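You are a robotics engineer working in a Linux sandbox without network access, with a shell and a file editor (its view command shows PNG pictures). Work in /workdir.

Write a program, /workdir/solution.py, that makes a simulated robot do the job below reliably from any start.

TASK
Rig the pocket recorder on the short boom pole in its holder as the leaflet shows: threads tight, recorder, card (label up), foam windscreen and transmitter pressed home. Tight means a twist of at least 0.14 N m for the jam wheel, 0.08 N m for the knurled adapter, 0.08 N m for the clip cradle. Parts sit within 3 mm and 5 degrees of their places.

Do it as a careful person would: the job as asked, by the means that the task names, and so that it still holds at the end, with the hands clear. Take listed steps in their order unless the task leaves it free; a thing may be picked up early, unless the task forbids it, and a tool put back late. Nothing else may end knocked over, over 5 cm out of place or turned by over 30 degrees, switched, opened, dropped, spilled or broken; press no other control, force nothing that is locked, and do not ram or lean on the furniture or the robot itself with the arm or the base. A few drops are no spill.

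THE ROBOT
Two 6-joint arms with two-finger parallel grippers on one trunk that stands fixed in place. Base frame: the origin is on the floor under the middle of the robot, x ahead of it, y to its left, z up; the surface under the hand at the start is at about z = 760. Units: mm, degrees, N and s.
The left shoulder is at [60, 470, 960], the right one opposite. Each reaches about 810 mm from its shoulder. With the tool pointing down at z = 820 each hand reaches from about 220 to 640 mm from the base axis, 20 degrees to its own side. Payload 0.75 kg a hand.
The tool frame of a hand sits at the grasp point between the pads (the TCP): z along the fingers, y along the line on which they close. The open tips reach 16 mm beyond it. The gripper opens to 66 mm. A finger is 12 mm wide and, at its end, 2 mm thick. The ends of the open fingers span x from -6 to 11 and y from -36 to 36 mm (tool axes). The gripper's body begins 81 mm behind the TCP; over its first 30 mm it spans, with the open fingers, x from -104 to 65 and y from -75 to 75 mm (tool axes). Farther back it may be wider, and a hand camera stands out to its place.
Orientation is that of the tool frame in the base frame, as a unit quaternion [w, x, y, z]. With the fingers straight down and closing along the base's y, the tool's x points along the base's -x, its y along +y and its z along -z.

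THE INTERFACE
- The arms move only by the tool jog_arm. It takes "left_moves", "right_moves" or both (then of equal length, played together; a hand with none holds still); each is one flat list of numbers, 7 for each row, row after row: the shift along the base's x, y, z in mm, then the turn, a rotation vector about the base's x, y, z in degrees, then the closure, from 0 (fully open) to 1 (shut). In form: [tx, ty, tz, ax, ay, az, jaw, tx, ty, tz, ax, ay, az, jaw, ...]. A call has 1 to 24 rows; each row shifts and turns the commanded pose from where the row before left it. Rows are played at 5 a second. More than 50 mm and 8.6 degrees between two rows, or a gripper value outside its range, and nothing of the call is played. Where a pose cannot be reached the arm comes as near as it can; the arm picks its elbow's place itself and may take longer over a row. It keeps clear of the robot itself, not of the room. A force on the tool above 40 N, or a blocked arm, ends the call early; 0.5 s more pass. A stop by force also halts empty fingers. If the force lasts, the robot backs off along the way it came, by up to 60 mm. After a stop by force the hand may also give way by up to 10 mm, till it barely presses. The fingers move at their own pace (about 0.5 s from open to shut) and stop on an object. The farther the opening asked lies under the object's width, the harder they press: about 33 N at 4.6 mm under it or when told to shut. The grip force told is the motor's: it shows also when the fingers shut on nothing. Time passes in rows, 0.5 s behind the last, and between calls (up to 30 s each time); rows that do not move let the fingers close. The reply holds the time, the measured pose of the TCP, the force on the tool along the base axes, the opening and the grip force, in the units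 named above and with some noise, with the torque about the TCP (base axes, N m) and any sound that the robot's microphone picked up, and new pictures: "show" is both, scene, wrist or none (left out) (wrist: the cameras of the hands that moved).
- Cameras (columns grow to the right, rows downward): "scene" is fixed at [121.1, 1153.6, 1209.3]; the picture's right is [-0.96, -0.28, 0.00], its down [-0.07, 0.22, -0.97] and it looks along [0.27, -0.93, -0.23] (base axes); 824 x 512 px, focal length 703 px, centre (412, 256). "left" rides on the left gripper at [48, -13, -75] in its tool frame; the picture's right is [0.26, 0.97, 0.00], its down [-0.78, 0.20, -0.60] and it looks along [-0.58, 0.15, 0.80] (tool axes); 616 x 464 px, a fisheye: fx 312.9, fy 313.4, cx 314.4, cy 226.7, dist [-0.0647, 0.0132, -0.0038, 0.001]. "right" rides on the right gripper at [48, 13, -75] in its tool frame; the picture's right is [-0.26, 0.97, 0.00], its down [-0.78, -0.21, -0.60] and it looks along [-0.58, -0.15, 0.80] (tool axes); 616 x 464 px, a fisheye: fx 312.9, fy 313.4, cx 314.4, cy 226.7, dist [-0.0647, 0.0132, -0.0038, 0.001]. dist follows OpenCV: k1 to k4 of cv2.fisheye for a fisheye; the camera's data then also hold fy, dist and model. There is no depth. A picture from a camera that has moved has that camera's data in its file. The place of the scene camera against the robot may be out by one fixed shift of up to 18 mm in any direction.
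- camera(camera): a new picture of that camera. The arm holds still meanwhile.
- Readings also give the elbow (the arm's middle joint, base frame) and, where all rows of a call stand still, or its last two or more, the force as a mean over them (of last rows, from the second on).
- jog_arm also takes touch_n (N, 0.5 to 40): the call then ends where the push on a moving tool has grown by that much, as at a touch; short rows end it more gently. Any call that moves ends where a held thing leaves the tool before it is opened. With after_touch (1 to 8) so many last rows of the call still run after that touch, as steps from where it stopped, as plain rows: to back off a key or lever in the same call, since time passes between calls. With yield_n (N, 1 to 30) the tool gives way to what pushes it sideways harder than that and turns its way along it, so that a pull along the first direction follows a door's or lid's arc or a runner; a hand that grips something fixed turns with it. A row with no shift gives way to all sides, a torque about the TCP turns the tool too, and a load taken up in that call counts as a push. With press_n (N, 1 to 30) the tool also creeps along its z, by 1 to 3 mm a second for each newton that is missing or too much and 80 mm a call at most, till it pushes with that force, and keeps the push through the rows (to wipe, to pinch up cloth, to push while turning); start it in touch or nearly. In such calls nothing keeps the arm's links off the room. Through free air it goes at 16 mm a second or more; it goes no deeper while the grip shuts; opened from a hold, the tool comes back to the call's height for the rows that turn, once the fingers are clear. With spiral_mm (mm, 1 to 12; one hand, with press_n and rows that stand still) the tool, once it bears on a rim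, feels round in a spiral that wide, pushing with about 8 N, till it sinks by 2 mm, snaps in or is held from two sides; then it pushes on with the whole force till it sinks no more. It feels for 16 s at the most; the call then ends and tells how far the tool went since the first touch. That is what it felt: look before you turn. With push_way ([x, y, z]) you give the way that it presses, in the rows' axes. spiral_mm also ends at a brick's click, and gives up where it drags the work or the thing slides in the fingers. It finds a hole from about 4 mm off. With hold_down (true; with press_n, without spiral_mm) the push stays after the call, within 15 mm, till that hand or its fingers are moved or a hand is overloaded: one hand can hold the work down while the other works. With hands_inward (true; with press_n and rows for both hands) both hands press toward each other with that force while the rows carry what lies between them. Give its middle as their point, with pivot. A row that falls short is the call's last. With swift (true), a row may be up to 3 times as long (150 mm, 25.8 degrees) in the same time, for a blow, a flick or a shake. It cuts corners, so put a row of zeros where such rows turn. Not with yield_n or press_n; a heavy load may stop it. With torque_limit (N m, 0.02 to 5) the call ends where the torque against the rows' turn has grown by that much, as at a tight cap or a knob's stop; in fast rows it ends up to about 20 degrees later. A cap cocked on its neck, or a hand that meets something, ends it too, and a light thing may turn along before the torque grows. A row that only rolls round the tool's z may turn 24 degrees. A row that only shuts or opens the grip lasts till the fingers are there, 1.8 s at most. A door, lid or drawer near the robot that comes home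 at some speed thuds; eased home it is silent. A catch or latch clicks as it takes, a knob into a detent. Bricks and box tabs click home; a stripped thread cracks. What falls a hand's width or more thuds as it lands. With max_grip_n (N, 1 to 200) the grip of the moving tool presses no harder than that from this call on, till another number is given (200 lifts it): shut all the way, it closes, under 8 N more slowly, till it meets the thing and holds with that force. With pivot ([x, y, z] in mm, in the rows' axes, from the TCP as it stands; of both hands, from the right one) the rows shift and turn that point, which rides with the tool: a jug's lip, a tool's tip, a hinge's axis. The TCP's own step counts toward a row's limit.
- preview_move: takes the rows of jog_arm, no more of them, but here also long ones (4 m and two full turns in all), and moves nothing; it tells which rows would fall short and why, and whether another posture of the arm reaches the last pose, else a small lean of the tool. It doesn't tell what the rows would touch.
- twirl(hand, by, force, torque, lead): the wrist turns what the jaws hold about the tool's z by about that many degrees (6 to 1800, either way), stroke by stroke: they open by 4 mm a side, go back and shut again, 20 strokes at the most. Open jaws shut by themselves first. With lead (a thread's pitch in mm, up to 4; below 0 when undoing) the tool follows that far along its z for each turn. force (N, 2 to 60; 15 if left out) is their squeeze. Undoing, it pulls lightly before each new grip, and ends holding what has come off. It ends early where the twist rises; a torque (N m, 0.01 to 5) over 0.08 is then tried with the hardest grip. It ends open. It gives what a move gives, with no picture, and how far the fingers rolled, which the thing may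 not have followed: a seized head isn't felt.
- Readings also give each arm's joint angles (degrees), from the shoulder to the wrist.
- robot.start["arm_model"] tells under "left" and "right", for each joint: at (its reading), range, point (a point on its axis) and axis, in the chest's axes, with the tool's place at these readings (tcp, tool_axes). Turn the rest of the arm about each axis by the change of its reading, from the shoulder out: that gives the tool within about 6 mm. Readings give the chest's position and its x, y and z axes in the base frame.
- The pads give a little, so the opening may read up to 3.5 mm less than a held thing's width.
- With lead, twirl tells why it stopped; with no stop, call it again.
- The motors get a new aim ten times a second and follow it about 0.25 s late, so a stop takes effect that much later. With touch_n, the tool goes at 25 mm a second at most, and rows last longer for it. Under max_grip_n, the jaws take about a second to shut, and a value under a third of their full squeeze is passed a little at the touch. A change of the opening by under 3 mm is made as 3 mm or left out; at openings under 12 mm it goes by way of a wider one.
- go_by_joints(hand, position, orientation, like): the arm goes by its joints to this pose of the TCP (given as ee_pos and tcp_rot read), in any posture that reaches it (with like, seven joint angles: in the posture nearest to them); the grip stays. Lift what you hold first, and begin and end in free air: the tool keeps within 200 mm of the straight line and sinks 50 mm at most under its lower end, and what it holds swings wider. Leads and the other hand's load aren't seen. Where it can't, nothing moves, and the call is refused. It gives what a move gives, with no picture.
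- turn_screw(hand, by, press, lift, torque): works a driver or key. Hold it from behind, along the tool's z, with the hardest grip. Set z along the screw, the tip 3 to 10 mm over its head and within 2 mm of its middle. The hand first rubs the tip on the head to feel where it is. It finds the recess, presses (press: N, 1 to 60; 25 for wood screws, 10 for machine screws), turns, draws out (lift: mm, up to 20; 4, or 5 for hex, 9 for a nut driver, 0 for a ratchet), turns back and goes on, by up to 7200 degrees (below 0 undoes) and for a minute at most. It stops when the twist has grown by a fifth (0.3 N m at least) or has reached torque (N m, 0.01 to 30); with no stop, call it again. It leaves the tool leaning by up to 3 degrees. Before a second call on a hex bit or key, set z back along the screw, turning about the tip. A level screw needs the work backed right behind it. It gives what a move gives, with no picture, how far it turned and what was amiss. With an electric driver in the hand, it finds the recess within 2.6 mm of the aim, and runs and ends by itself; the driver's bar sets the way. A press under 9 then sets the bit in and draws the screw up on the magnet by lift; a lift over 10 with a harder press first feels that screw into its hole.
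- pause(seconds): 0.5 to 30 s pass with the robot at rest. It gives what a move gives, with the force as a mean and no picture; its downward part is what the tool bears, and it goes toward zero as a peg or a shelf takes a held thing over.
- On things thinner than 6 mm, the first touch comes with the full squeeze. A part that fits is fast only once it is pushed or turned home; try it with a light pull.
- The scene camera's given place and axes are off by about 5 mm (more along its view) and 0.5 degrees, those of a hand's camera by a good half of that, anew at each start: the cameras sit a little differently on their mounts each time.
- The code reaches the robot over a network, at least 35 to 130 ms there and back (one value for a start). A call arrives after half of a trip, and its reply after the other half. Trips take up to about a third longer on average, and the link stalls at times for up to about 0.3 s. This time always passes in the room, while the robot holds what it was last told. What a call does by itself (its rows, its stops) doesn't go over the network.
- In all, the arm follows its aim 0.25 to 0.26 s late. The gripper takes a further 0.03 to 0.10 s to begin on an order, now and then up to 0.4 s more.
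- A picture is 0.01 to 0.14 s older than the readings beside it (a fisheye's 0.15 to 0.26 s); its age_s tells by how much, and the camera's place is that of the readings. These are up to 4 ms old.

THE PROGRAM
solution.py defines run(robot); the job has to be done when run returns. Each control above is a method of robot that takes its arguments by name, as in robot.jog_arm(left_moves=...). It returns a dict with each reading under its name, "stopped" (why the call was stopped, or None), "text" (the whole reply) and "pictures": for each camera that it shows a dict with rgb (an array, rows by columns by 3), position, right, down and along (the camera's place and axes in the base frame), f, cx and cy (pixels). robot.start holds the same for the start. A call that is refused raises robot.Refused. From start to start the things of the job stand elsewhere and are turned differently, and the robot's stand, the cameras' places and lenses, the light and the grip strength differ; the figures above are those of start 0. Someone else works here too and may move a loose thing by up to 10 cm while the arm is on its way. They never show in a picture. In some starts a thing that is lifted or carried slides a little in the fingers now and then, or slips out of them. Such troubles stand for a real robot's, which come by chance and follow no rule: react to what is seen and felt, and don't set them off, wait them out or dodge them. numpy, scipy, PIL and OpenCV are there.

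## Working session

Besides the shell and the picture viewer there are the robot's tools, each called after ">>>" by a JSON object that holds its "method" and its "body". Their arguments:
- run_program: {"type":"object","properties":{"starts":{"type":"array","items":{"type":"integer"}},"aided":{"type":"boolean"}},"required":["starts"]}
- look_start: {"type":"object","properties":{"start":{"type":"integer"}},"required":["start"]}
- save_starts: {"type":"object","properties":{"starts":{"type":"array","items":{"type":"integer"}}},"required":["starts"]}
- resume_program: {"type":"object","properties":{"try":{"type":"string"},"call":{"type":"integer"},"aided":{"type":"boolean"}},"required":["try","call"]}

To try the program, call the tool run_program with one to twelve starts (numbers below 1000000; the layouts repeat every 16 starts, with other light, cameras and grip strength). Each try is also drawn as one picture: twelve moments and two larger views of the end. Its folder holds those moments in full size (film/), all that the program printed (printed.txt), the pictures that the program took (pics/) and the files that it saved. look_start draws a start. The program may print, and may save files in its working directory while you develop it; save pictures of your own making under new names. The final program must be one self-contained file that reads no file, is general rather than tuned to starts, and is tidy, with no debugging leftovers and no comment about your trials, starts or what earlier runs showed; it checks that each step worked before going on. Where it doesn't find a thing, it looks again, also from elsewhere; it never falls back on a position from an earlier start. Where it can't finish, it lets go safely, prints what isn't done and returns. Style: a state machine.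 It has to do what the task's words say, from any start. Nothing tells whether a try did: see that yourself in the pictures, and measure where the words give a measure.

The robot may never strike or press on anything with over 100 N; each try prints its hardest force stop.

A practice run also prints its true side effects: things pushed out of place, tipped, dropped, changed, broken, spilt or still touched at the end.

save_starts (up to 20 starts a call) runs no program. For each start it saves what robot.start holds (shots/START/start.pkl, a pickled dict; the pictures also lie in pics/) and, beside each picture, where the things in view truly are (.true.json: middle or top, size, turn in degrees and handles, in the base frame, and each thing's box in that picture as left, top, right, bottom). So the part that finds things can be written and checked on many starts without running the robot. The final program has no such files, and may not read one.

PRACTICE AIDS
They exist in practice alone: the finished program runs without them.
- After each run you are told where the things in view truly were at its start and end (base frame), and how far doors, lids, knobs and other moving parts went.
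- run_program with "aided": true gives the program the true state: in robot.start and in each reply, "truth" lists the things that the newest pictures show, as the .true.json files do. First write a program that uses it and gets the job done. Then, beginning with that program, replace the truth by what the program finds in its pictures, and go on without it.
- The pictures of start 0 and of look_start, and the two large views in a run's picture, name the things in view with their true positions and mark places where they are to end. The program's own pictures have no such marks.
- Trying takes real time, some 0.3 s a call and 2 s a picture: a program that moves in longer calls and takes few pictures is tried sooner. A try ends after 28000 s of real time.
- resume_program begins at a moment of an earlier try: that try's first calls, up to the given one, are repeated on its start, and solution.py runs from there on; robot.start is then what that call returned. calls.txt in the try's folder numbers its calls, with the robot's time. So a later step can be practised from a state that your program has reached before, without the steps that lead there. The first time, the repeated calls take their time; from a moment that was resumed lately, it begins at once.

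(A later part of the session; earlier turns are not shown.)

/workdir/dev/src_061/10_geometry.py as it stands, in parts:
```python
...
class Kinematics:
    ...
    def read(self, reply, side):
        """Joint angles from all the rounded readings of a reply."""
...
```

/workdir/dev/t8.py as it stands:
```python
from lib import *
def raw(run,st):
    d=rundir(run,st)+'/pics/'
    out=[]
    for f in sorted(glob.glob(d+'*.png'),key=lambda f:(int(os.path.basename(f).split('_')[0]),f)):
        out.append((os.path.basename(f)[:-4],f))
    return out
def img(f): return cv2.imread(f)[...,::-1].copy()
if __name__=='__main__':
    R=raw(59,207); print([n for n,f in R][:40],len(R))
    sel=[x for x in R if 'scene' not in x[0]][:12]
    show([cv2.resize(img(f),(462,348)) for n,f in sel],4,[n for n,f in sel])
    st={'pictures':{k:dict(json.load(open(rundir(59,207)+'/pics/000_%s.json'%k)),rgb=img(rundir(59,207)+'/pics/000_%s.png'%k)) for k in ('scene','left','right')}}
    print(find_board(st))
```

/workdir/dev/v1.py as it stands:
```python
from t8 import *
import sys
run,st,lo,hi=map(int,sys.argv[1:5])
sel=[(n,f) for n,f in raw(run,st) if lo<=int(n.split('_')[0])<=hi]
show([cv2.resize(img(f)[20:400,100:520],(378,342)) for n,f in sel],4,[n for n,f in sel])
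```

```bash
cd /workdir; cat src/85_pressing.py
```

```text
# ----------------------------------------------------------------------------------------------------------------------
# The push fits
# ----------------------------------------------------------------------------------------------------------------------
class Port:
    """Where a part sits on its host, how far it goes in along its -z, how far out it stands at most once it is caught,
    the push that starts it, and the hardest push that the host stands without being held."""

    def __init__(self, host, home, depth, caught, touch, force):
        self.host, self.home, self.depth, self.caught, self.touch, self.force = host, home, depth, caught, touch, force


PORTS = {"recorder": Port("cradle", pose((0.0, 9.8, CRADLE_FLOOR + 1.2)), 17.8, 13.8, 2.0, 28.0),
         "card": Port("recorder", pose(SLOT - 23.5 * EX, np.column_stack([EY, EZ, EX])), 23.5, 19.5, 1.5, 7.0),
         "foam": Port("recorder", pose((0.0, 56.0, 15.0), np.column_stack([-EX, EZ, EY])), 25.0, 21.0, 2.5, 11.0),
         "transmitter": Port("recorder", pose(JACK + (0.0, 13.8, 0.8), np.column_stack([EX, EZ, -EY])), 13.8, 7.3, 3.0, 5.0)}
# What is tried each time that a part stands at the rim of its port: a share of the starting push, and circles to rub in.
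FEELING = ((0.0, ()), (0.3, ()), (1.0, ()), (1.0, (1.2,)), (1.0, (1.2, 2.4)), (1.4, (1.2,)), (1.4, ()), (1.4, ()))


class Rigger(Screwer):
    def __init__(self, robot):
        super().__init__(robot)
        self.fitted, self.snapped, self.pressed = set(), set(), set()
        self.pops, self.jostled = 0, False

    def heard(self, sound):
        return sum(hand.sounds.count(sound) for hand in self.hands.values())

    def home(self, name):
        return self.parts[PORTS[name].host] @ PORTS[name].home

    def aimed(self, hand, out, offset=(0.0, 0.0)):
        """The tool frame that holds the load so far out of its home."""
        return self.home(hand.load) @ pose((*offset, out)) @ inverse(hand.seat)

    def standing(self, name, frame):
        """How far a part stands out of its home, and how far beside the way there."""
        place = (inverse(self.home(name)) @ frame)[:3, 3]
        return place[2], norm(place[:2])

    def guided(self, hand):
        """A narrow port decides where the load runs; steering against that would only jam it."""
        return (inverse(self.home(hand.load)) @ hand.part)[:2, 3] * (0.7 if hand.load in ("card", "transmitter") else 0.0)

    def sight(self, hand, carried=False):
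        """Look at the load, and in the same picture at the recorder if that is where the load goes.
        False if the recorder is not made out."""
        picture, name = self.inspect(hand, carried), hand.load
        if name == "recorder":
            return True
        seen = picture.tool @ inverse(hand.tool)
        covers = self.covers("recorder", "holder", "stud") + [(SHAPES[name], picture.tool @ hand.seat)]
        fit = Fit([picture], SHAPES["recorder"], seen @ self.parts["recorder"], loose(1.2, 0.2), (8, 6, 4, 3, 2, 2), covers)
        note('sight', step_to(seen @ self.parts["recorder"], fit.frame), round(fit.quality, 2), round(fit.seen, 2))
        if fit.quality < 0.4 or fit.seen < (0.3 if name == "foam" else 0.08):
            return False
        self.parts["recorder"] = inverse(seen) @ fit.frame
        return True

    def feel_in(self, hand, offset, doubt):
        """Move the load on toward its port, and feel round for the mouth where it meets the rim. True once it is in."""
        name, port, point, way = hand.load, PORTS[hand.load], hand.seat[:3, 3], -self.home(hand.load)[:3, 2]
        stands, out = 0, self.standing(name, hand.part)[0]
        while stands < len(FEELING):
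            share, circles = FEELING[stands]
            force = share * port.touch * (out < port.depth + doubt)
            if out > port.depth - 2.0:
                hand.plunge(self.aimed(hand, min(out - 1.0, port.depth - 0.5), offset), point, way, circles, force)
            else:
                hand.push(self.aimed(hand, 0.0, self.guided(hand)), point, way, force, min(port.depth - out, 3.5))
            rel(self, hand, 'enter %g %g' % (force, len(circles)))
            before, (out, beside) = out, self.standing(name, hand.part)
            stands += before - out < 0.6
            if out < port.caught:
                self.inspect(hand)
                out, beside = self.standing(name, hand.part)
                if out < port.caught + 1.0:
                    return beside < 4.0
                stands += 1
        return False

    def enter(self, hand):
        """Bring the load into the mouth of its port. A miss may turn the rig, so it has to be seen before another try."""
        depth, way = PORTS[hand.load].depth, -self.home(hand.load)[:3, 2]
        self.travel(hand, hand.calibration.joints(self.aimed(hand, depth + 22.0)))
        self.sight(hand, carried=True)
        for attempt in range(4):
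            offset = self.random.normal(0.0, 0.4 * attempt, 2)
            hand.slide(self.aimed(hand, depth + 12.0), 4.0)
            if not self.sight(hand) and attempt > 0:
                break
            hand.settle(self.aimed(hand, depth + 7.0), hand.seat[:3, 3], way, across=0.6, tries=4)
            self.sight(hand)
            hand.settle(self.aimed(hand, depth + 3.5, offset), hand.seat[:3, 3], way, across=0.4, tries=4)
            rel(self, hand, 'near')
            if self.feel_in(hand, offset, 3.0 + 1.5 * attempt):
                return
            self.back_out(hand)
        raise Trouble("the %s did not go into its place" % hand.load)

    def back_out(self, hand):
        """Draw the load clear of its port again."""
        length = PORTS[hand.load].depth + 12.0 - self.standing(hand.load, hand.part)[0]
        self.jostled = True
        hand.relax()
        hand.slide(shifted(hand.tool, length * self.home(hand.load)[:3, 2]), 4.0, free=False)

    def insert(self, name):
        """Fetch a part and start it in its port."""
        if self.jostled:
            self.free_hands()
            (self.measure_recorder if "recorder" in self.fitted else self.tighten_cradle)()
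            self.jostled = False
        if name != "recorder":
            self.keep_tight(False)
        if name not in self.fitted:
            self.snapped.discard(name)
            self.pressed.discard(name)
            way = [self.home(name) @ pose(out * EZ) for out in (PORTS[name].depth + 22.0, PORTS[name].depth, 0.0)]
            self.enter(self.fetch(name, np.array([way]), (PORTS[name].host, "cradle"))[0])

    def line_up(self, hand):
        """Lower the recorder to the cradle's floor so that it misses the lip at the tail."""
        for _ in range(4):
            hand.settle(self.aimed(hand, 5.0), hand.seat[:3, 3], across=0.6)
            for _ in range(2):
                hand.plunge(self.aimed(hand, 1.0), hand.seat[:3, 3], -EZ)
                rel(self, hand, 'lined')
            if abs((inverse(self.home("recorder")) @ hand.part)[1, 3]) < 1.0:
                break

    def press(self, hand, name, goal, point):
        """Push a point of the tool on toward its place, harder where it stands, till the part snaps, leaves its way
        or stands the hardest push."""
        port, way = PORTS[name], -self.home(name)[:3, 2]
        force, snaps, miss = 0.5 * port.touch, self.heard("snap"), hand.miss(goal, point)[:3]
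        while force <= port.force and miss @ way > -4.0 and norm(np.cross(miss, way)) < 5.0 and self.heard("snap") == snaps:
            hand.push(goal, point, way, force, np.clip(miss @ way, 1.0, 3.0))
            before, miss = miss, hand.miss(goal, point)[:3]
            note('press %g' % force, CALLS[0], round(miss @ way, 1), miss - (miss @ way) * way, 'F', hand.force, hand.gap)
            force += max(1.0, port.force / 10.0) * ((before - miss) @ way < 0.7)

    def touch(self, hand, name, way):
        """Set the shut finger tips on the outer end of a fitted part. Gives their place and the point that touches.
        The card's thin end is met only with level fingers, best with their width upright."""
        azimuth, lean, spin = corners(np.arange(0, 360, 15), np.arange(30, 91, 10), np.arange(0, 360, 45)).T
        turns, thin = tool_turns(azimuth, lean, spin), name == "card"
        turns = turns[(turns[:, :, 2] @ way > 0.55) & (np.abs(turns[:, 2, :2]).max(axis=1) >= 0.99 * thin)]
        leads = np.exp(way @ turns @ FINGER_ENDS.T)
        tips = leads @ FINGER_ENDS / leads.sum(axis=1, keepdims=True)

        def tools():
            end = apply(self.parts[name], solid_points(name)[:, 2].max() * EZ)
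            return pose(end - (turns @ tips[..., None])[..., 0], turns)

        steps = np.stack([shifted(tools(), -back * way) for back in (30.0, -5.0)], axis=1)
        ease = self.ease(hand, steps, 0.0, self.boxes(name)) + 1.5 * turns[:, :, 2] @ way + thin * np.abs(turns[:, 2, 0])
        best = ease.argmax()
        if not np.isfinite(ease[best]):
            raise Trouble("the %s hand does not reach the %s" % (hand.side, name))
        note('touch', hand.side, turns[best][:, 2], turns[best][:, 0], ease[best])
        self.out.add(hand.side)
        self.go(hand, hand.calibration.joints(steps[best, 0]), 0.0)
        self.refit(name, [hand.look()], 1.5, 2.0)
        goal, tip = tools()[best], tips[best]
        hand.slide(shifted(goal, -8.0 * way), 5.0)
        hand.settle(shifted(goal, -4.0 * way), tip, way, across=1.0, angle=3.0)
        for _ in range(2):
            hand.plunge(goal, tip, way, force=1.0)
            note('touched', hand.miss(goal, tip), hand.force)
        return goal, tip

    def press_card(self, hand):
        """Push on the card's end with the shut finger tips, which leaves it free to run straight."""
        way = -self.home("card")[:3, 2]
        self.make_way(hand)
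        goal, tip = self.touch(hand, "card", way)
        self.press(hand, "card", shifted(goal, self.standing("card", self.parts["card"])[0] * way), tip)
        hand.relax()
        hand.slide(shifted(hand.tool, -30.0 * way))

    def press_between(self):
        """Push the transmitter with the left finger tips while the right ones hold the rig against that at its nose."""
        left, right, way = self.hands["left"], self.hands["right"], -self.home("transmitter")[:3, 2]
        snaps = self.heard("snap")
        self.make_way(right)
        nose, tail = self.touch(right, "foam", -way), self.touch(left, "transmitter", way)
        hardest, force = min(24.0, left.strongest(tail[1], way), right.strongest(nose[1], way) + 4.0), 2.0
        while force < hardest and self.heard("snap") == snaps and not (left.stopped or right.stopped):
            force = min(force + 2.5, hardest)
            right.push(*nose, -way, force - 4.0, 1.0)
            left.push(*tail, way, force, 1.0)
            note('between', CALLS[0], round(force, 1), right.miss(*nose)[:3], right.force, left.miss(*tail)[:3], left.force)
            if max(norm(right.miss(*nose)[:3]), norm(left.miss(*tail)[:3])) > 14.0:
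                break
        for force in np.arange(force - 7.0, 0.0, -5.0):
            for hand, contact, sense in ((left, tail, 1.0), (right, nose, -1.0)):
                hand.push(*contact, sense * way, force, 0.0)
        left.relax()
        right.relax()
        left.slide(shifted(left.tool, -30.0 * way))
        right.slide(shifted(right.tool, 30.0 * way))

    def measure_recorder(self):
        """Look at the recorder in its cradle and at the stud below it, and take the cradle's turn from it."""
        frame, pictures, self.jostled = self.parts["recorder"], [], False
        for _ in range(2):
            pictures = self.views(apply(frame, middle_of("recorder")), 160.0, 2, pictures, elevation=50.0,
                                  without=("cradle", *PORTS))
            covers = [(SHAPES[name], frame @ PORTS[name].home) for name in self.fitted - {"recorder"}]
            fit = self.fit_near(pictures, SHAPES["recorder"], frame, loose((2.0, 2.0, 3.0), (1.5, 1.5, 4.0)), covers)
            if fit.quality > 0.25:
                for name in self.fitted - {"recorder"}:
                    self.parts[name] = fit.frame @ inverse(frame) @ self.parts[name]
                self.parts["recorder"] = fit.frame
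                self.parts["cradle"] = self.on_stud(THREADS["cradle"].home, yaw_of(fit.frame))
                stack = self.fit_stack(pictures, ("wheel", "adapter"), self.covers("holder", "stud", "wheel", "adapter"))
                if stack.quality > 0.3:
                    self.move_stud(stack.frame[:3, 3])
                note('recorder', step_to(self.home("recorder"), fit.frame), round(yaw_of(fit.frame), 1), round(fit.quality, 2), 'stack', stack.frame[:2, 3], round(stack.quality, 2))
                return
        self.fitted.discard("recorder")
        self.pressed.discard("recorder")
        raise Lost("the recorder was not seen in the cradle")

    def measure_fit(self, name):
        """Look at a part in its port, and tell how far it is from its home."""
        self.measure_recorder()
        if name == "recorder":
            out, beside = self.standing(name, self.parts[name])
            return max(out, 0.4 * beside)
        home, pictures = self.home(name), []
        for _ in range(2):
            pictures = self.views(apply(home, 30.0 * EZ if name == "card" else middle_of(name)), 150.0, 2, pictures,
                                  elevation=50.0, without=("cradle", "recorder", name))
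            fit = max((Fit(pictures, SHAPES[name], home @ pose(out * EZ), loose((1.5, 1.5, 3.0), 1.5),
                           (14, 10, 7, 5, 3, 2, 2), [(SHAPES["recorder"], self.parts["recorder"])])
                       for out in np.arange(-2.0, PORTS[name].depth, 3.0)), key=lambda fit: fit.support)
            note('fit', name, step_to(self.home(name), fit.frame), round(fit.quality, 2))
            if fit.quality > 0.25:
                self.parts[name] = fit.frame
                return self.standing(name, fit.frame)[0]
        self.fitted.discard(name)
        raise Lost("the %s was not seen in its place" % name)

    def is_home(self, name, pressed_twice):
        """A part is home if it has snapped and looks so; without the snap only after two pushes, and if it is very near."""
        out = self.measure_fit(name)
        return out < 2.5 if name in self.snapped else pressed_twice and abs(out) < 1.0

    def press_home(self, name):
        """Press a started part home and see that it is there. One that was let go is taken anew or pushed on its end."""
        if name in self.pressed:
            return
        (hand, grip), again = self.holds[name], name in self.fitted
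        if hand.load != name:
            self.free_hands()
        snaps, thuds = self.heard("snap"), self.heard("thud")
        if hand.load or not self.is_home(name, False):
            if not hand.load and name in ("recorder", "foam"):
                self.fitted.discard(name)
                self.take(hand, name, grip, WIDTHS[name])
            if hand.load:
                if name == "recorder":
                    self.line_up(hand)
                self.press(hand, name, self.aimed(hand, 0.0, self.guided(hand)), hand.seat[:3, 3])
                if name == "transmitter" and self.heard("pop") > self.pops:
                    self.back_out(hand)
                    raise Lost("the recorder gave way to the plug")
                self.release(hand)
            elif name == "card":
                self.press_card(hand)
            self.fitted.add(name)
            if name == "transmitter" and (self.heard("snap"), self.heard("thud")) == (snaps, thuds):
                self.press_between()
            if self.heard("snap") > snaps:
                self.snapped.add(name)
            if not self.is_home(name, again):
                raise Lost("the %s is not home" % name)
        self.pressed.add(name)
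        if name == "recorder":
            self.pops = self.heard("pop")

    def keep_tight(self, always):
        """A push on one part may have undone the recorder's clip or the cradle's thread: see to that."""
        out, beside = self.standing("recorder", self.parts["recorder"])
        if "recorder" not in self.pressed or self.heard("pop") > self.pops or out > 2.5 or beside > 5.0:
            self.pressed.discard("recorder")
            self.snapped.discard("recorder")
            raise Lost("the recorder has come loose")
        if always or self.cradle_to_turn() > 2.0:
            self.crank()
            self.measure_recorder()
            if self.cradle_to_turn() > 4.0:
                raise Trouble("the cradle is not at its stop")
```

```bash
cd /workdir/dev; python v1.py 63 215 571 750
```

```text
(no output)
```

View /workdir/pics/a.png

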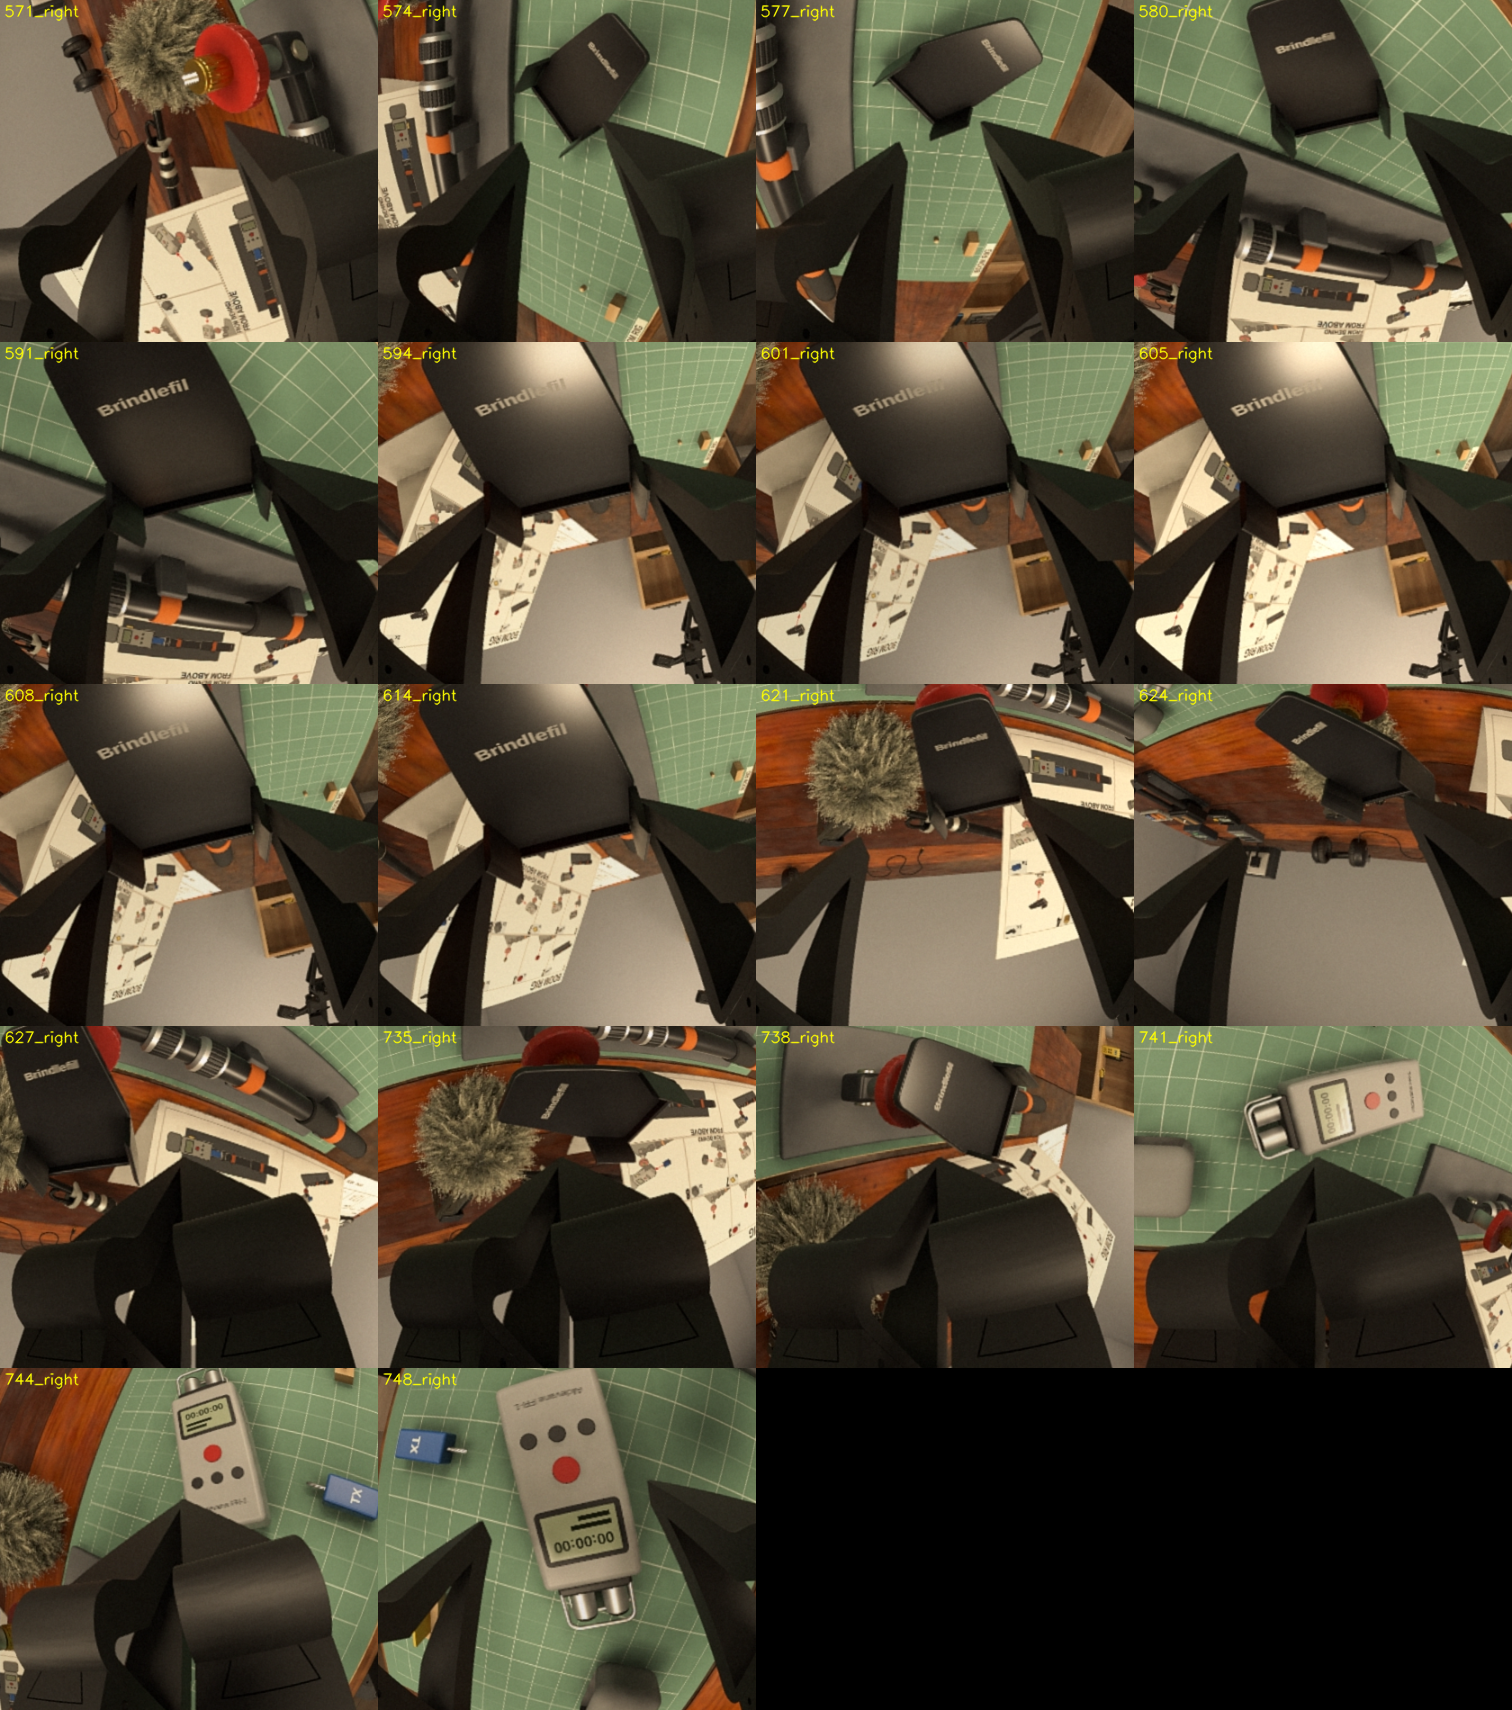

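```bash
cd /workdir; cat dev/x.py | head -40; for d in runs/05[3-9]_* runs/06[0-2]_*; do [ -f $d/notes.txt ] || continue; python3 - $d <<'E'
import sys,re
d=sys.argv[1]
L=open(d+'/notes.txt').read().split('\n')
on=False;out=[]
for l in L:
    if l.startswith('CHECKPOINT'):
        on='start the cradle' in l
    if on and re.match(r'(pulled|turned|seated)',l.strip()): out.append(l.strip())
y=[l.strip() for l in L if 'TRUE clip cradle' in l]
h=[l.strip() for l in L if l.startswith('height cradle')]
print(d[5:], 'pulls',sum('pulled' in o for o in out), '|', [x.split(']')[1].strip() for x in y][:3], [x.split(']')[1].split()[0] for x in h])
E
done
```

```text
def tr(robot, name, cam='right'):
    r = robot.camera(camera=cam)
    for t in r['truth']:
        if t['name'] in [NAMES.get(n, n) for n in name.split()]:
            note('   TRUE', t['name'], t['centre'], t['yaw'], t['tilt'])


NAMES = {'wheel': 'jam wheel', 'adapter': 'knurled adapter', 'cradle': 'clip cradle', 'recorder': 'pocket recorder', 'card': 'recorder card',
         'foam': 'foam windscreen', 'transmitter': 'plug-in transmitter', 'pole': 'short boom pole'}


def sh(h, tag):
    note(tag, 'c', CALLS[0], 'part', (h.tool @ h.seat)[:3, 3], 'tilt %.1f' % tilt_of(h.tool @ h.seat), 'yaw %.1f' % yaw_of(h.tool @ h.seat), 'F', h.force, 'spin %.2f' % (h.moment @ h.tool[:3, 2]), 'Mz %.2f' % h.moment[2], 'gap', h.gap)


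def rel(B, h, tag):
    note(tag, CALLS[0], step_to(B.home(h.load), h.part), 'F', h.force, h.gap)
053_start49 pulls 1 | ['-57.0 21', '120.0 0', '180.0 0'] ['119.6', '179.9']
053_start50 pulls 3 | ['119.0 0', '180.0 0', '180.0 0'] ['118.7', '179.9']
053_start52 pulls 1 | ['120.0 0', '-180.0 0', '-180.0 0'] ['119.4', '-179.6']
053_start58 pulls 1 | ['120.0 0', '179.0 0', '179.0 0'] ['119.6', '178.7']
053_start59 pulls 1 | ['120.0 0', '179.0 0', '180.0 0'] ['119.6', '179.8']
053_start60 pulls 1 | ['120.0 0', '-180.0 0', '-180.0 0'] ['120.0', '-179.8']
053_start61 pulls 1 | ['120.0 0', '178.0 0', '178.0 0'] ['119.4', '178.5']
053_start62 pulls 1 | ['120.0 0', '-180.0 0', '-180.0 0'] ['119.6', '-180.0']
053_start63 pulls 1 | ['120.0 0', '180.0 0', '180.0 0'] ['120.5', '179.7']
053_start64 pulls 2 | ['120.0 0', '-180.0 0', '-180.0 0'] ['120.2', '179.6']
053_start65 pulls 1 | ['120.0 0', '-180.0 0', '-180.0 0'] ['120.0', '179.9']
053_start67 pulls 1 | ['120.0 0', '180.0 0', '180.0 0'] ['119.6', '179.5']
054_start68 pulls 1 | ['23.0 21', '120.0 0', '-180.0 0'] ['119.7', '-179.7']
054_start69 pulls 1 | ['120.0 0', '-179.0 0', '-179.0 0'] ['120.4', '-179.6']
054_start70 pulls 1 | ['120.0 0', '180.0 0', '180.0 0'] ['119.9', '179.6']
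054_start71 pulls 1 | ['120.0 0', '180.0 0', '180.0 0'] ['120.3', '180.0']
054_start72 pulls 1 | ['120.0 0', '179.0 0', '179.0 0'] ['120.1', '178.5']
054_start73 pulls 1 | ['120.0 0', '180.0 0', '180.0 0'] ['120.4', '179.5']
054_start74 pulls 1 | ['120.0 0', '180.0 0', '180.0 0'] ['119.9', '179.5']
054_start75 pulls 1 | ['120.0 0', '179.0 0', '179.0 0'] ['120.1', '179.8']
055_start72 pulls 1 | ['120.0 0', '179.0 0', '179.0 0'] ['119.2', '179.4']
055_start76 pulls 1 | ['-45.0 21', '121.0 0', '180.0 0'] ['121.1', '179.8']
055_start77 pulls 1 | ['120.0 0', '180.0 0', '180.0 0'] ['120.4', '179.5']
055_start78 pulls 1 | ['119.0 0', '179.0 0', '179.0 0'] ['119.2', '178.9']
055_start79 pulls 2 | ['121.0 0', '179.0 0', '179.0 0'] ['120.1', '179.7']
055_start80 pulls 2 | ['120.0 0', '-180.0 0', '-180.0 0'] ['120.5', '-180.0']
055_start81 pulls 2 | ['120.0 0', '180.0 0', '180.0 0'] ['120.3', '-179.9']
055_start82 pulls 4 | ['120.0 0', '179.0 0', '179.0 0'] ['119.5', '178.6']
055_start83 pulls 1 | ['120.0 0', '-180.0 0', '-180.0 0'] ['120.2', '-180.0']
055_start84 pulls 1 | ['120.0 0', '180.0 0', '180.0 0'] ['120.0', '179.8']
055_start85 pulls 1 | ['120.0 0', '166.0 0', '166.0 0'] ['120.2', '165.6']
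055_start86 pulls 1 | ['120.0 0', '-180.0 0', '-180.0 0'] ['119.9', '180.0']
056_start87 pulls 1 | ['120.0 0', '-180.0 0', '-180.0 0'] ['120.4', '179.7']
056_start88 pulls 1 | ['123.0 0', '180.0 0', '180.0 0'] ['125.1', '179.5']
056_start89 pulls 1 | ['119.0 0', '180.0 0', '180.0 0'] ['119.5', '179.7']
056_start90 pulls 2 | ['120.0 0', '-180.0 0', '-180.0 0'] ['120.4', '179.9']
056_start91 pulls 1 | ['120.0 0', '-180.0 0', '-180.0 0'] ['120.2', '-179.8']
056_start92 pulls 1 | ['120.0 0', '-180.0 0', '-180.0 0'] ['120.7', '180.0']
056_start93 pulls 1 | ['120.0 0', '-180.0 0', '-180.0 0'] ['120.1', '-179.6']
056_start94 pulls 2 | ['120.0 0', '-180.0 0', '-180.0 0'] ['120.3', '-179.8']
056_start95 pulls 1 | ['-109.0 0', '121.0 0', '-180.0 0'] ['120.5', '179.9']
056_start96 pulls 1 | ['120.0 0', '180.0 0', '180.0 0'] ['120.5', '179.5']
056_start97 pulls 1 | ['120.0 0', '180.0 0', '180.0 0'] ['119.8', '179.2']
056_start98 pulls 8 | ['171.0 21', '118.0 0', '-179.0 0'] ['118.6', '-178.8']
057_start100 pulls 5 | ['-12.0 21', '92.0 18', '-119.0 21'] ['119.4', '177.5']
057_start101 pulls 2 | ['119.0 0', '-179.0 0', '-179.0 0'] ['119.4', '-179.7']
057_start102 pulls 1 | ['120.0 0', '-180.0 0', '-180.0 0'] ['120.1', '179.8']
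057_start103 pulls 0 | [] []
057_start104 pulls 1 | ['120.0 0', '180.0 0', '180.0 0'] ['119.2', '-180.0']
057_start105 pulls 1 | ['120.0 0', '180.0 0', '180.0 0'] ['120.2', '179.9']
057_start106 pulls 1 | ['4.0 21', '120.0 0', '180.0 0'] ['120.2', '179.9']
057_start107 pulls 1 | ['120.0 0', '-180.0 0', '-180.0 0'] ['120.0', '-179.8']
057_start108 pulls 1 | ['120.0 0', '-180.0 0', '-171.0 0'] ['120.1', '179.5']
057_start109 pulls 1 | ['121.0 0', '179.0 0', '179.0 0'] ['120.5', '179.7']
057_start110 pulls 1 | ['122.0 21', '-111.0 21', '121.0 0'] ['120.5', '-179.5']
057_start99 pulls 1 | ['120.0 0', '180.0 0', '180.0 0'] ['119.8', '179.4']
058_start111 pulls 1 | ['120.0 0', '180.0 0', '180.0 0'] ['120.2', '179.5']
058_start112 pulls 3 | ['120.0 0', '179.0 0', '179.0 0'] ['120.3', '179.4']
058_start113 pulls 1 | ['120.0 0', '-179.0 0', '-179.0 0'] ['119.8', '179.7']
058_start114 pulls 7 | ['120.0 0', '-180.0 0', '-180.0 0'] ['120.0', '179.9']
058_start115 pulls 1 | ['120.0 0', '180.0 0', '-180.0 0'] ['119.9', '179.7']
058_start116 pulls 3 | ['120.0 0', '180.0 0', '180.0 0'] ['119.8', '179.6']
058_start117 pulls 7 | ['119.0 0', '179.0 0', '179.0 0'] ['119.0', '178.5']
058_start118 pulls 1 | ['120.0 0', '-180.0 0', '-180.0 0'] ['119.6', '179.5']
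058_start119 pulls 1 | ['121.0 0', '-180.0 0', '-180.0 0'] ['121.3', '-179.5']
058_start120 pulls 1 | ['131.0 0', '-180.0 0', '-180.0 0'] ['130.8', '-179.7']
058_start121 pulls 1 | ['120.0 0', '-180.0 0', '-180.0 0'] ['120.8', '-179.9']
058_start122 pulls 2 | ['121.0 0', '-180.0 0', '-180.0 0'] ['120.7', '-180.0']
060_start123 pulls 1 | ['50.0 21', '120.0 0', '180.0 0'] ['120.0', '179.2']
060_start124 pulls 1 | ['120.0 0', '-180.0 0', '-180.0 0'] ['120.4', '-179.6']
060_start125 pulls 1 | ['120.0 0', '-180.0 0', '-180.0 0'] ['119.9', '-179.5']
060_start126 pulls 7 | ['75.0 21', '120.0 0', '179.0 0'] ['120.3', '179.2']
060_start127 pulls 0 | [] []
060_start128 pulls 1 | ['172.0 21', '172.0 21', '172.0 21'] ['120.4', '-178.9']
060_start129 pulls 1 | ['120.0 0', '180.0 0', '180.0 0'] ['119.9', '-179.8']
060_start130 pulls 1 | ['121.0 0', '-180.0 0', '-180.0 0'] ['120.8', '179.8']
060_start131 pulls 1 | ['120.0 0', '-180.0 0', '-180.0 0'] ['119.8', '179.6']
060_start132 pulls 1 | ['120.0 0', '-180.0 0', '-180.0 0'] ['120.1', '-179.7']
060_start204 pulls 2 | ['120.0 0', '-180.0 0', '-180.0 0'] ['120.7', '179.6']
060_start207 pulls 1 | ['120.0 0', '180.0 0', '180.0 0'] ['119.9', '179.8']
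061_start125 pulls 0 | ['-179.0 0', '-179.0 0', '-179.0 0'] []
062_start127 pulls 1 | ['119.0 0', '179.0 0', '179.0 0'] ['119.1', '179.1']
062_start133 pulls 1 | ['121.0 0', '-179.0 0', '-179.0 0'] ['120.8', '180.0']
062_start134 pulls 1 | ['120.0 0', '180.0 0', '180.0 0'] ['120.0', '179.6']
062_start135 pulls 2 | ['119.0 0', '-180.0 0', '-180.0 0'] ['119.2', '180.0']
062_start136 pulls 1 | ['120.0 0', '-180.0 0', '-180.0 0'] ['119.6', '179.8']
062_start137 pulls 1 | ['-162.0 21', '120.0 0', '180.0 0'] ['119.6', '179.5']
062_start138 pulls 2 | ['120.0 0', '-180.0 0', '-180.0 0'] ['120.1', '-179.9']
062_start139 pulls 1 | ['120.0 0', '180.0 0', '-180.0 0'] ['120.1', '-179.8']
062_start140 pulls 1 | ['120.0 0', '179.0 0', '179.0 0'] ['120.7', '178.4']
062_start141 pulls 1 | ['121.0 0', '-180.0 0', '-180.0 0'] ['120.6', '-179.7']
062_start142 pulls 1 | ['121.0 0', '-180.0 0', '-179.0 0'] ['120.6', '-179.8']
062_start143 pulls 1 | ['119.0 0', '180.0 0', '180.0 0'] ['119.5', '179.9']
```

```bash
cd /workdir; awk '/CHECKPOINT.*tighten the adapter/{p=1} /CHECKPOINT.*set in the recorder/{if(p){print;exit}} p' runs/055_start85/notes.txt | grep -v '^look' | cut -c1-200; echo; grep -n "trial\|stands_pull" dev/src_055/80_rigging.py
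```

```text
CHECKPOINT 376 tighten the adapter t=645
height adapter [ 75.2   0.3 100.1] 75.7 0.48
sweep adapter right 8 lean 30
friction [ 0.03  0.05 -0.    0.07  0.02  0.07]
stroke 401 960 [-5 -1] 16.6 None
stroke 413 900 [-3 -5] 16.6 None
stroke 423 840 [-6  2] 17.0 None
stroke 429 780 [-5 -3] 16.6 None
stroke 435 720 [-8  3] 16.6 None
stroke 443 660 [-10  -1] 17.0 None
stroke 452 600 [-8 -5] 16.3 None
stroke 459 540 [-9 -8] 17.0 None
stroke 467 480 [ -7 -11] 17.0 None
stroke 475 420 [-12 -11] 16.3 None
stroke 482 360 [-6  6] 17.0 None
stroke 488 300 [-10  -6] 17.0 None
stroke 499 240 [-15   1] 16.3 None
stroke 506 180 [-8 -8] 17.0 None
stroke 513 120 [-8  4  3] 17.0 None
stroke 525 60 [  1  -6  -1  -6 -10   3   6   5] 16.3 None
stroke 538 0 [ -6  -1 -13 -12  -8  -3   5   8] 17.0 None
stroke 555 -53 [14 16  1 -2 23 16 14] 17.0 None
height adapter [75.1  0.4 95.1] 1.4 0.47
   TRUE knurled adapter [488.0, 0.0, 878.0] -4.0 0
CHECKPOINT 565 start the cradle t=914
stud [75.   0.5 -0.1] 0.53
find cradle 239 (array([-65.8, 281.7,   0.6]), array([ 0., -0.,  1.]), 0.55, 'TRUTH [-0.7  1.8  0.9] tilt 0/0')
plan cradle left grip [ 0.  -0.2 -1. ] [-0.   1.  -0.2] 58.4 relay (array([-117.2,   63. ,    3.5]), array([0. , 0.4, 0.9]))
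refit cradle [-0.   1.7  0.2  2.3  0.1  0.2] 0.86 0.82 TRUTH [0.2 1.8 0.9] tilt 1/0
take cradle [-0.3 -0.9  0.1  0.2  0.1 -0.2] [ 2.6 -0.9  2.8]
   tight/wide 0.83 0.84 0.65 [-0.  -0.   0.   0.1  0.   0. ]
inspect cradle [ 0.3 -1.3  0.2 -0.3  0.2 -0.5] 0.83 0.65 57.6 TRUTH [0.1 1.7 0.3] tilt 2/0
   tight/wide 0.68 0.83 0.66 [-0.2 -1.3  1.  -1.5  0.3  0.2]
inspect cradle [-0.3 -3.1 -1.7 -5.5  0.1  0.3] 0.83 0.66 57.6 TRUTH [-0.3  1.2  1. ] tilt 14/14
find cradle 240 (array([-116.3,   62.5,    3.1]), array([0. , 0.3, 0.9]), 0.65, 'TRUTH [-0.1  0.4  0.4] tilt 20/21')
plan cradle right grip [ 0.  -0.6 -0.8] [-0.   0.8 -0.6] 58.4 direct None
refit cradle [ 0.   0.5  0.5  0.1 -0.1  0.1] 0.87 0.96 TRUTH [-0.3  0.2  1.1] tilt 20/21
take cradle [ 0.3 -0.1  0.6 -0.2  0.2 -0.2] [-4.2 -9.2  1.3]
   tight/wide 0.8 0.81 0.72 [-0.  0.  0.  0. -0. -0.]
inspect cradle [ 0.5 -1.5  0.8 -0.1 -0.1 -0. ] 0.8 0.72 57.6 TRUTH [-0.3  0.8  0.4] tilt 20/21
   tight/wide 0.79 0.8 0.72 [-0.1 -0.  -0.  -0.   0.2 -0. ]
inspect cradle [-0.3  0.3 -0.6  0.6  0.8 -0.1] 0.79 0.72 57.6 TRUTH [-0.2  1.   0.5] tilt 1/1
over c 623 part [ 75.2   0.4 123.2] tilt 0.5 yaw -179.7 F [ 1.8  1.7 -0.6] spin -0.08 Mz 0.11 gap 57.6
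   tight/wide 0.8 0.8 0.72 [-0.  -0.  -0.  -0.   0.1 -0. ]
inspect cradle [-0.   0.   0.  -0.1  0.2 -0.2] 0.8 0.72 57.6 TRUTH [0.  0.2 1.1] tilt 0/0
plunged c 626 part [ 74.9   0.6 117.5] tilt 0.4 yaw -179.3 F [-4.9 -5.7  4.3] spin -0.26 Mz -0.17 gap 57.6
   tight/wide 0.79 0.79 0.72 [-0.  -0.  -0.  -0.   0.1 -0. ]
inspect cradle [-0.1 -0.1 -0.1 -0.3  0.2 -0.1] 0.79 0.72 57.6 TRUTH [-0.2  0.6 -0.1] tilt 0/0
plunged c 629 part [ 74.6   1.  119.5] tilt 0.3 yaw -179.4 F [-6.7 -4.8 -1.5] spin -0.07 Mz 0.01 gap 57.6
   tight/wide 0.8 0.8 0.73 [ 0.  0.  0.  0. -0. -0.]
inspect cradle [-0.   0.5  0.4  1.1 -0.1  0.1] 0.8 0.73 57.6 TRUTH [ 0.1 -0.   0.3] tilt 1/1
plunged c 632 part [ 74.8   1.1 118. ] tilt 1.3 yaw -179.9 F [-2.  -1.3  3.5] spin 0.02 Mz 0.05 gap 57.6
seated c 633 part [ 75.3   1.1 117.8] tilt 0.2 yaw 179.9 F [7.2 5.3 5.3] spin -0.01 Mz -0.02 gap 57.6
seated c 634 part [ 75.4   1.  117.8] tilt 0.2 yaw 179.8 F [7.2 5.  6.7] spin 0.04 Mz -0.02 gap 57.6
turned c 635 part [ 74.9   1.5 117.3] tilt 0.5 yaw 170.1 F [6.5 4.6 5.7] spin -0.03 Mz 0.10 gap 57.6
   tight/wide 0.75 0.76 0.73 [-0.  -0.  -0.  -0.   0.1  0. ]
inspect cradle [-0.1  0.4  0.6  1.   0.3  0.1] 0.75 0.73 57.6 TRUTH [0.4 0.2 0.8] tilt 0/1
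pulled c 638 part [ 74.9   0.6 118.4] tilt 0.5 yaw 170.0 F [ 6.4  5.9 -2.5] spin 0.01 Mz -0.06 gap 57.6
   TRUE clip cradle [490.0, 2.0, 907.0] 120.0 0
CHECKPOINT 643 tighten the cradle t=1052
height cradle [ 75.6   0.7 117.1] 120.2 0.61
crank right lean 40 left 1420.2342972213864
crank 656 1420 21.6 2.0 8.3 -2.2 [-8.4 -8.2  0. ]
crank 659 1353 20.0 2.0 -3.7 2.1 [10.1  9.8  2.1]
crank 663 1288 11.0 2.0 3.0 2.0 [ 9.5  7.4 -1.1]
crank 664 1277 12.2 2.0 4.1 1.7 [8.6 7.1 0.2]
crank 665 1265 14.5 2.0 4.4 1.7 [ 8.1  6.8 -0.2]
crank 670 1172 19.1 2.0 -3.7 -1.7 [-5.1 -5.7  0.6]
crank 685 932 12.3 2.0 3.4 3.3 [ 9.1  7.4 -0.4]
crank 686 919 12.7 2.0 3.9 2.8 [7.8 7.3 0. ]
crank 687 907 14.2 2.0 4.6 1.6 [ 7.6  7.  -0.8]
crank 688 892 16.7 2.0 3.6 2.0 [ 8.4  5.7 -0.7]
crank 693 794 16.6 2.0 -2.4 -2.7 [-4.5 -6.1  0.2]
crank 697 741 12.5 2.0 4.1 -0.4 [-5.8 -6.4  0.1]
crank 704 621 18.3 2.0 -3.2 1.5 [9.7 9.8 2.1]
crank 707 574 11.7 2.0 3.2 3.0 [ 9.5  7.8 -0.1]
crank 708 563 12.9 2.0 4.2 3.6 [9.1 7.3 0.5]
crank 709 550 13.3 2.0 4.5 2.7 [ 8.3  5.5 -0.6]
crank 715 445 17.8 2.0 -3.4 -2.2 [-5.5 -5.8  0.2]
crank 719 386 12.2 2.0 3.7 0.3 [-4.7 -7.  -0.5]
crank 720 373 13.0 2.0 4.4 -0.1 [-5.2 -8.1 -0.3]
crank 726 264 18.5 2.0 -3.5 1.3 [9.5 9.  0.5]
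crank 729 217 11.2 2.0 2.9 2.0 [8.9 8.7 0.5]
crank 730 206 11.4 2.0 3.9 2.7 [ 8.9  7.  -0.4]
crank 731 194 13.3 2.0 4.3 1.7 [8.4 6.3 0.8]
crank 732 181 14.8 2.0 4.3 1.9 [ 8.2  6.5 -0.8]
crank 737 90 18.5 2.0 -2.8 -2.1 [-4.8 -5.6 -0.3]
crank 747 -16 2.9 2.0 -3.3 -0.3 [-15.3 -10.5   1.5]
crank 748 -19 0.4 4.5 -3.6 -0.3 [-8.3 -1.6  3.5]
crank 749 -19 0.4 7.0 -3.6 -0.4 [-7.   3.6  4.4]
crank 750 -20 0.1 9.5 -3.4 -0.5 [-12.8   0.9   2.1]
height cradle [ 75.8   0.9 112.8] 165.6 0.58
   TRUE knurled adapter [488.0, 0.0, 878.0] -4.0 0
   TRUE clip cradle [489.0, 3.0, 902.0] 166.0 0
CHECKPOINT 761 set in the recorder t=1209

109:                trial = 10.0 if name == "cradle" and attempt < 7 else FIRST_TURN
110:                wind(0.0, trial, offset)
120:                    wind(trial, FIRST_TURN, offset)
```

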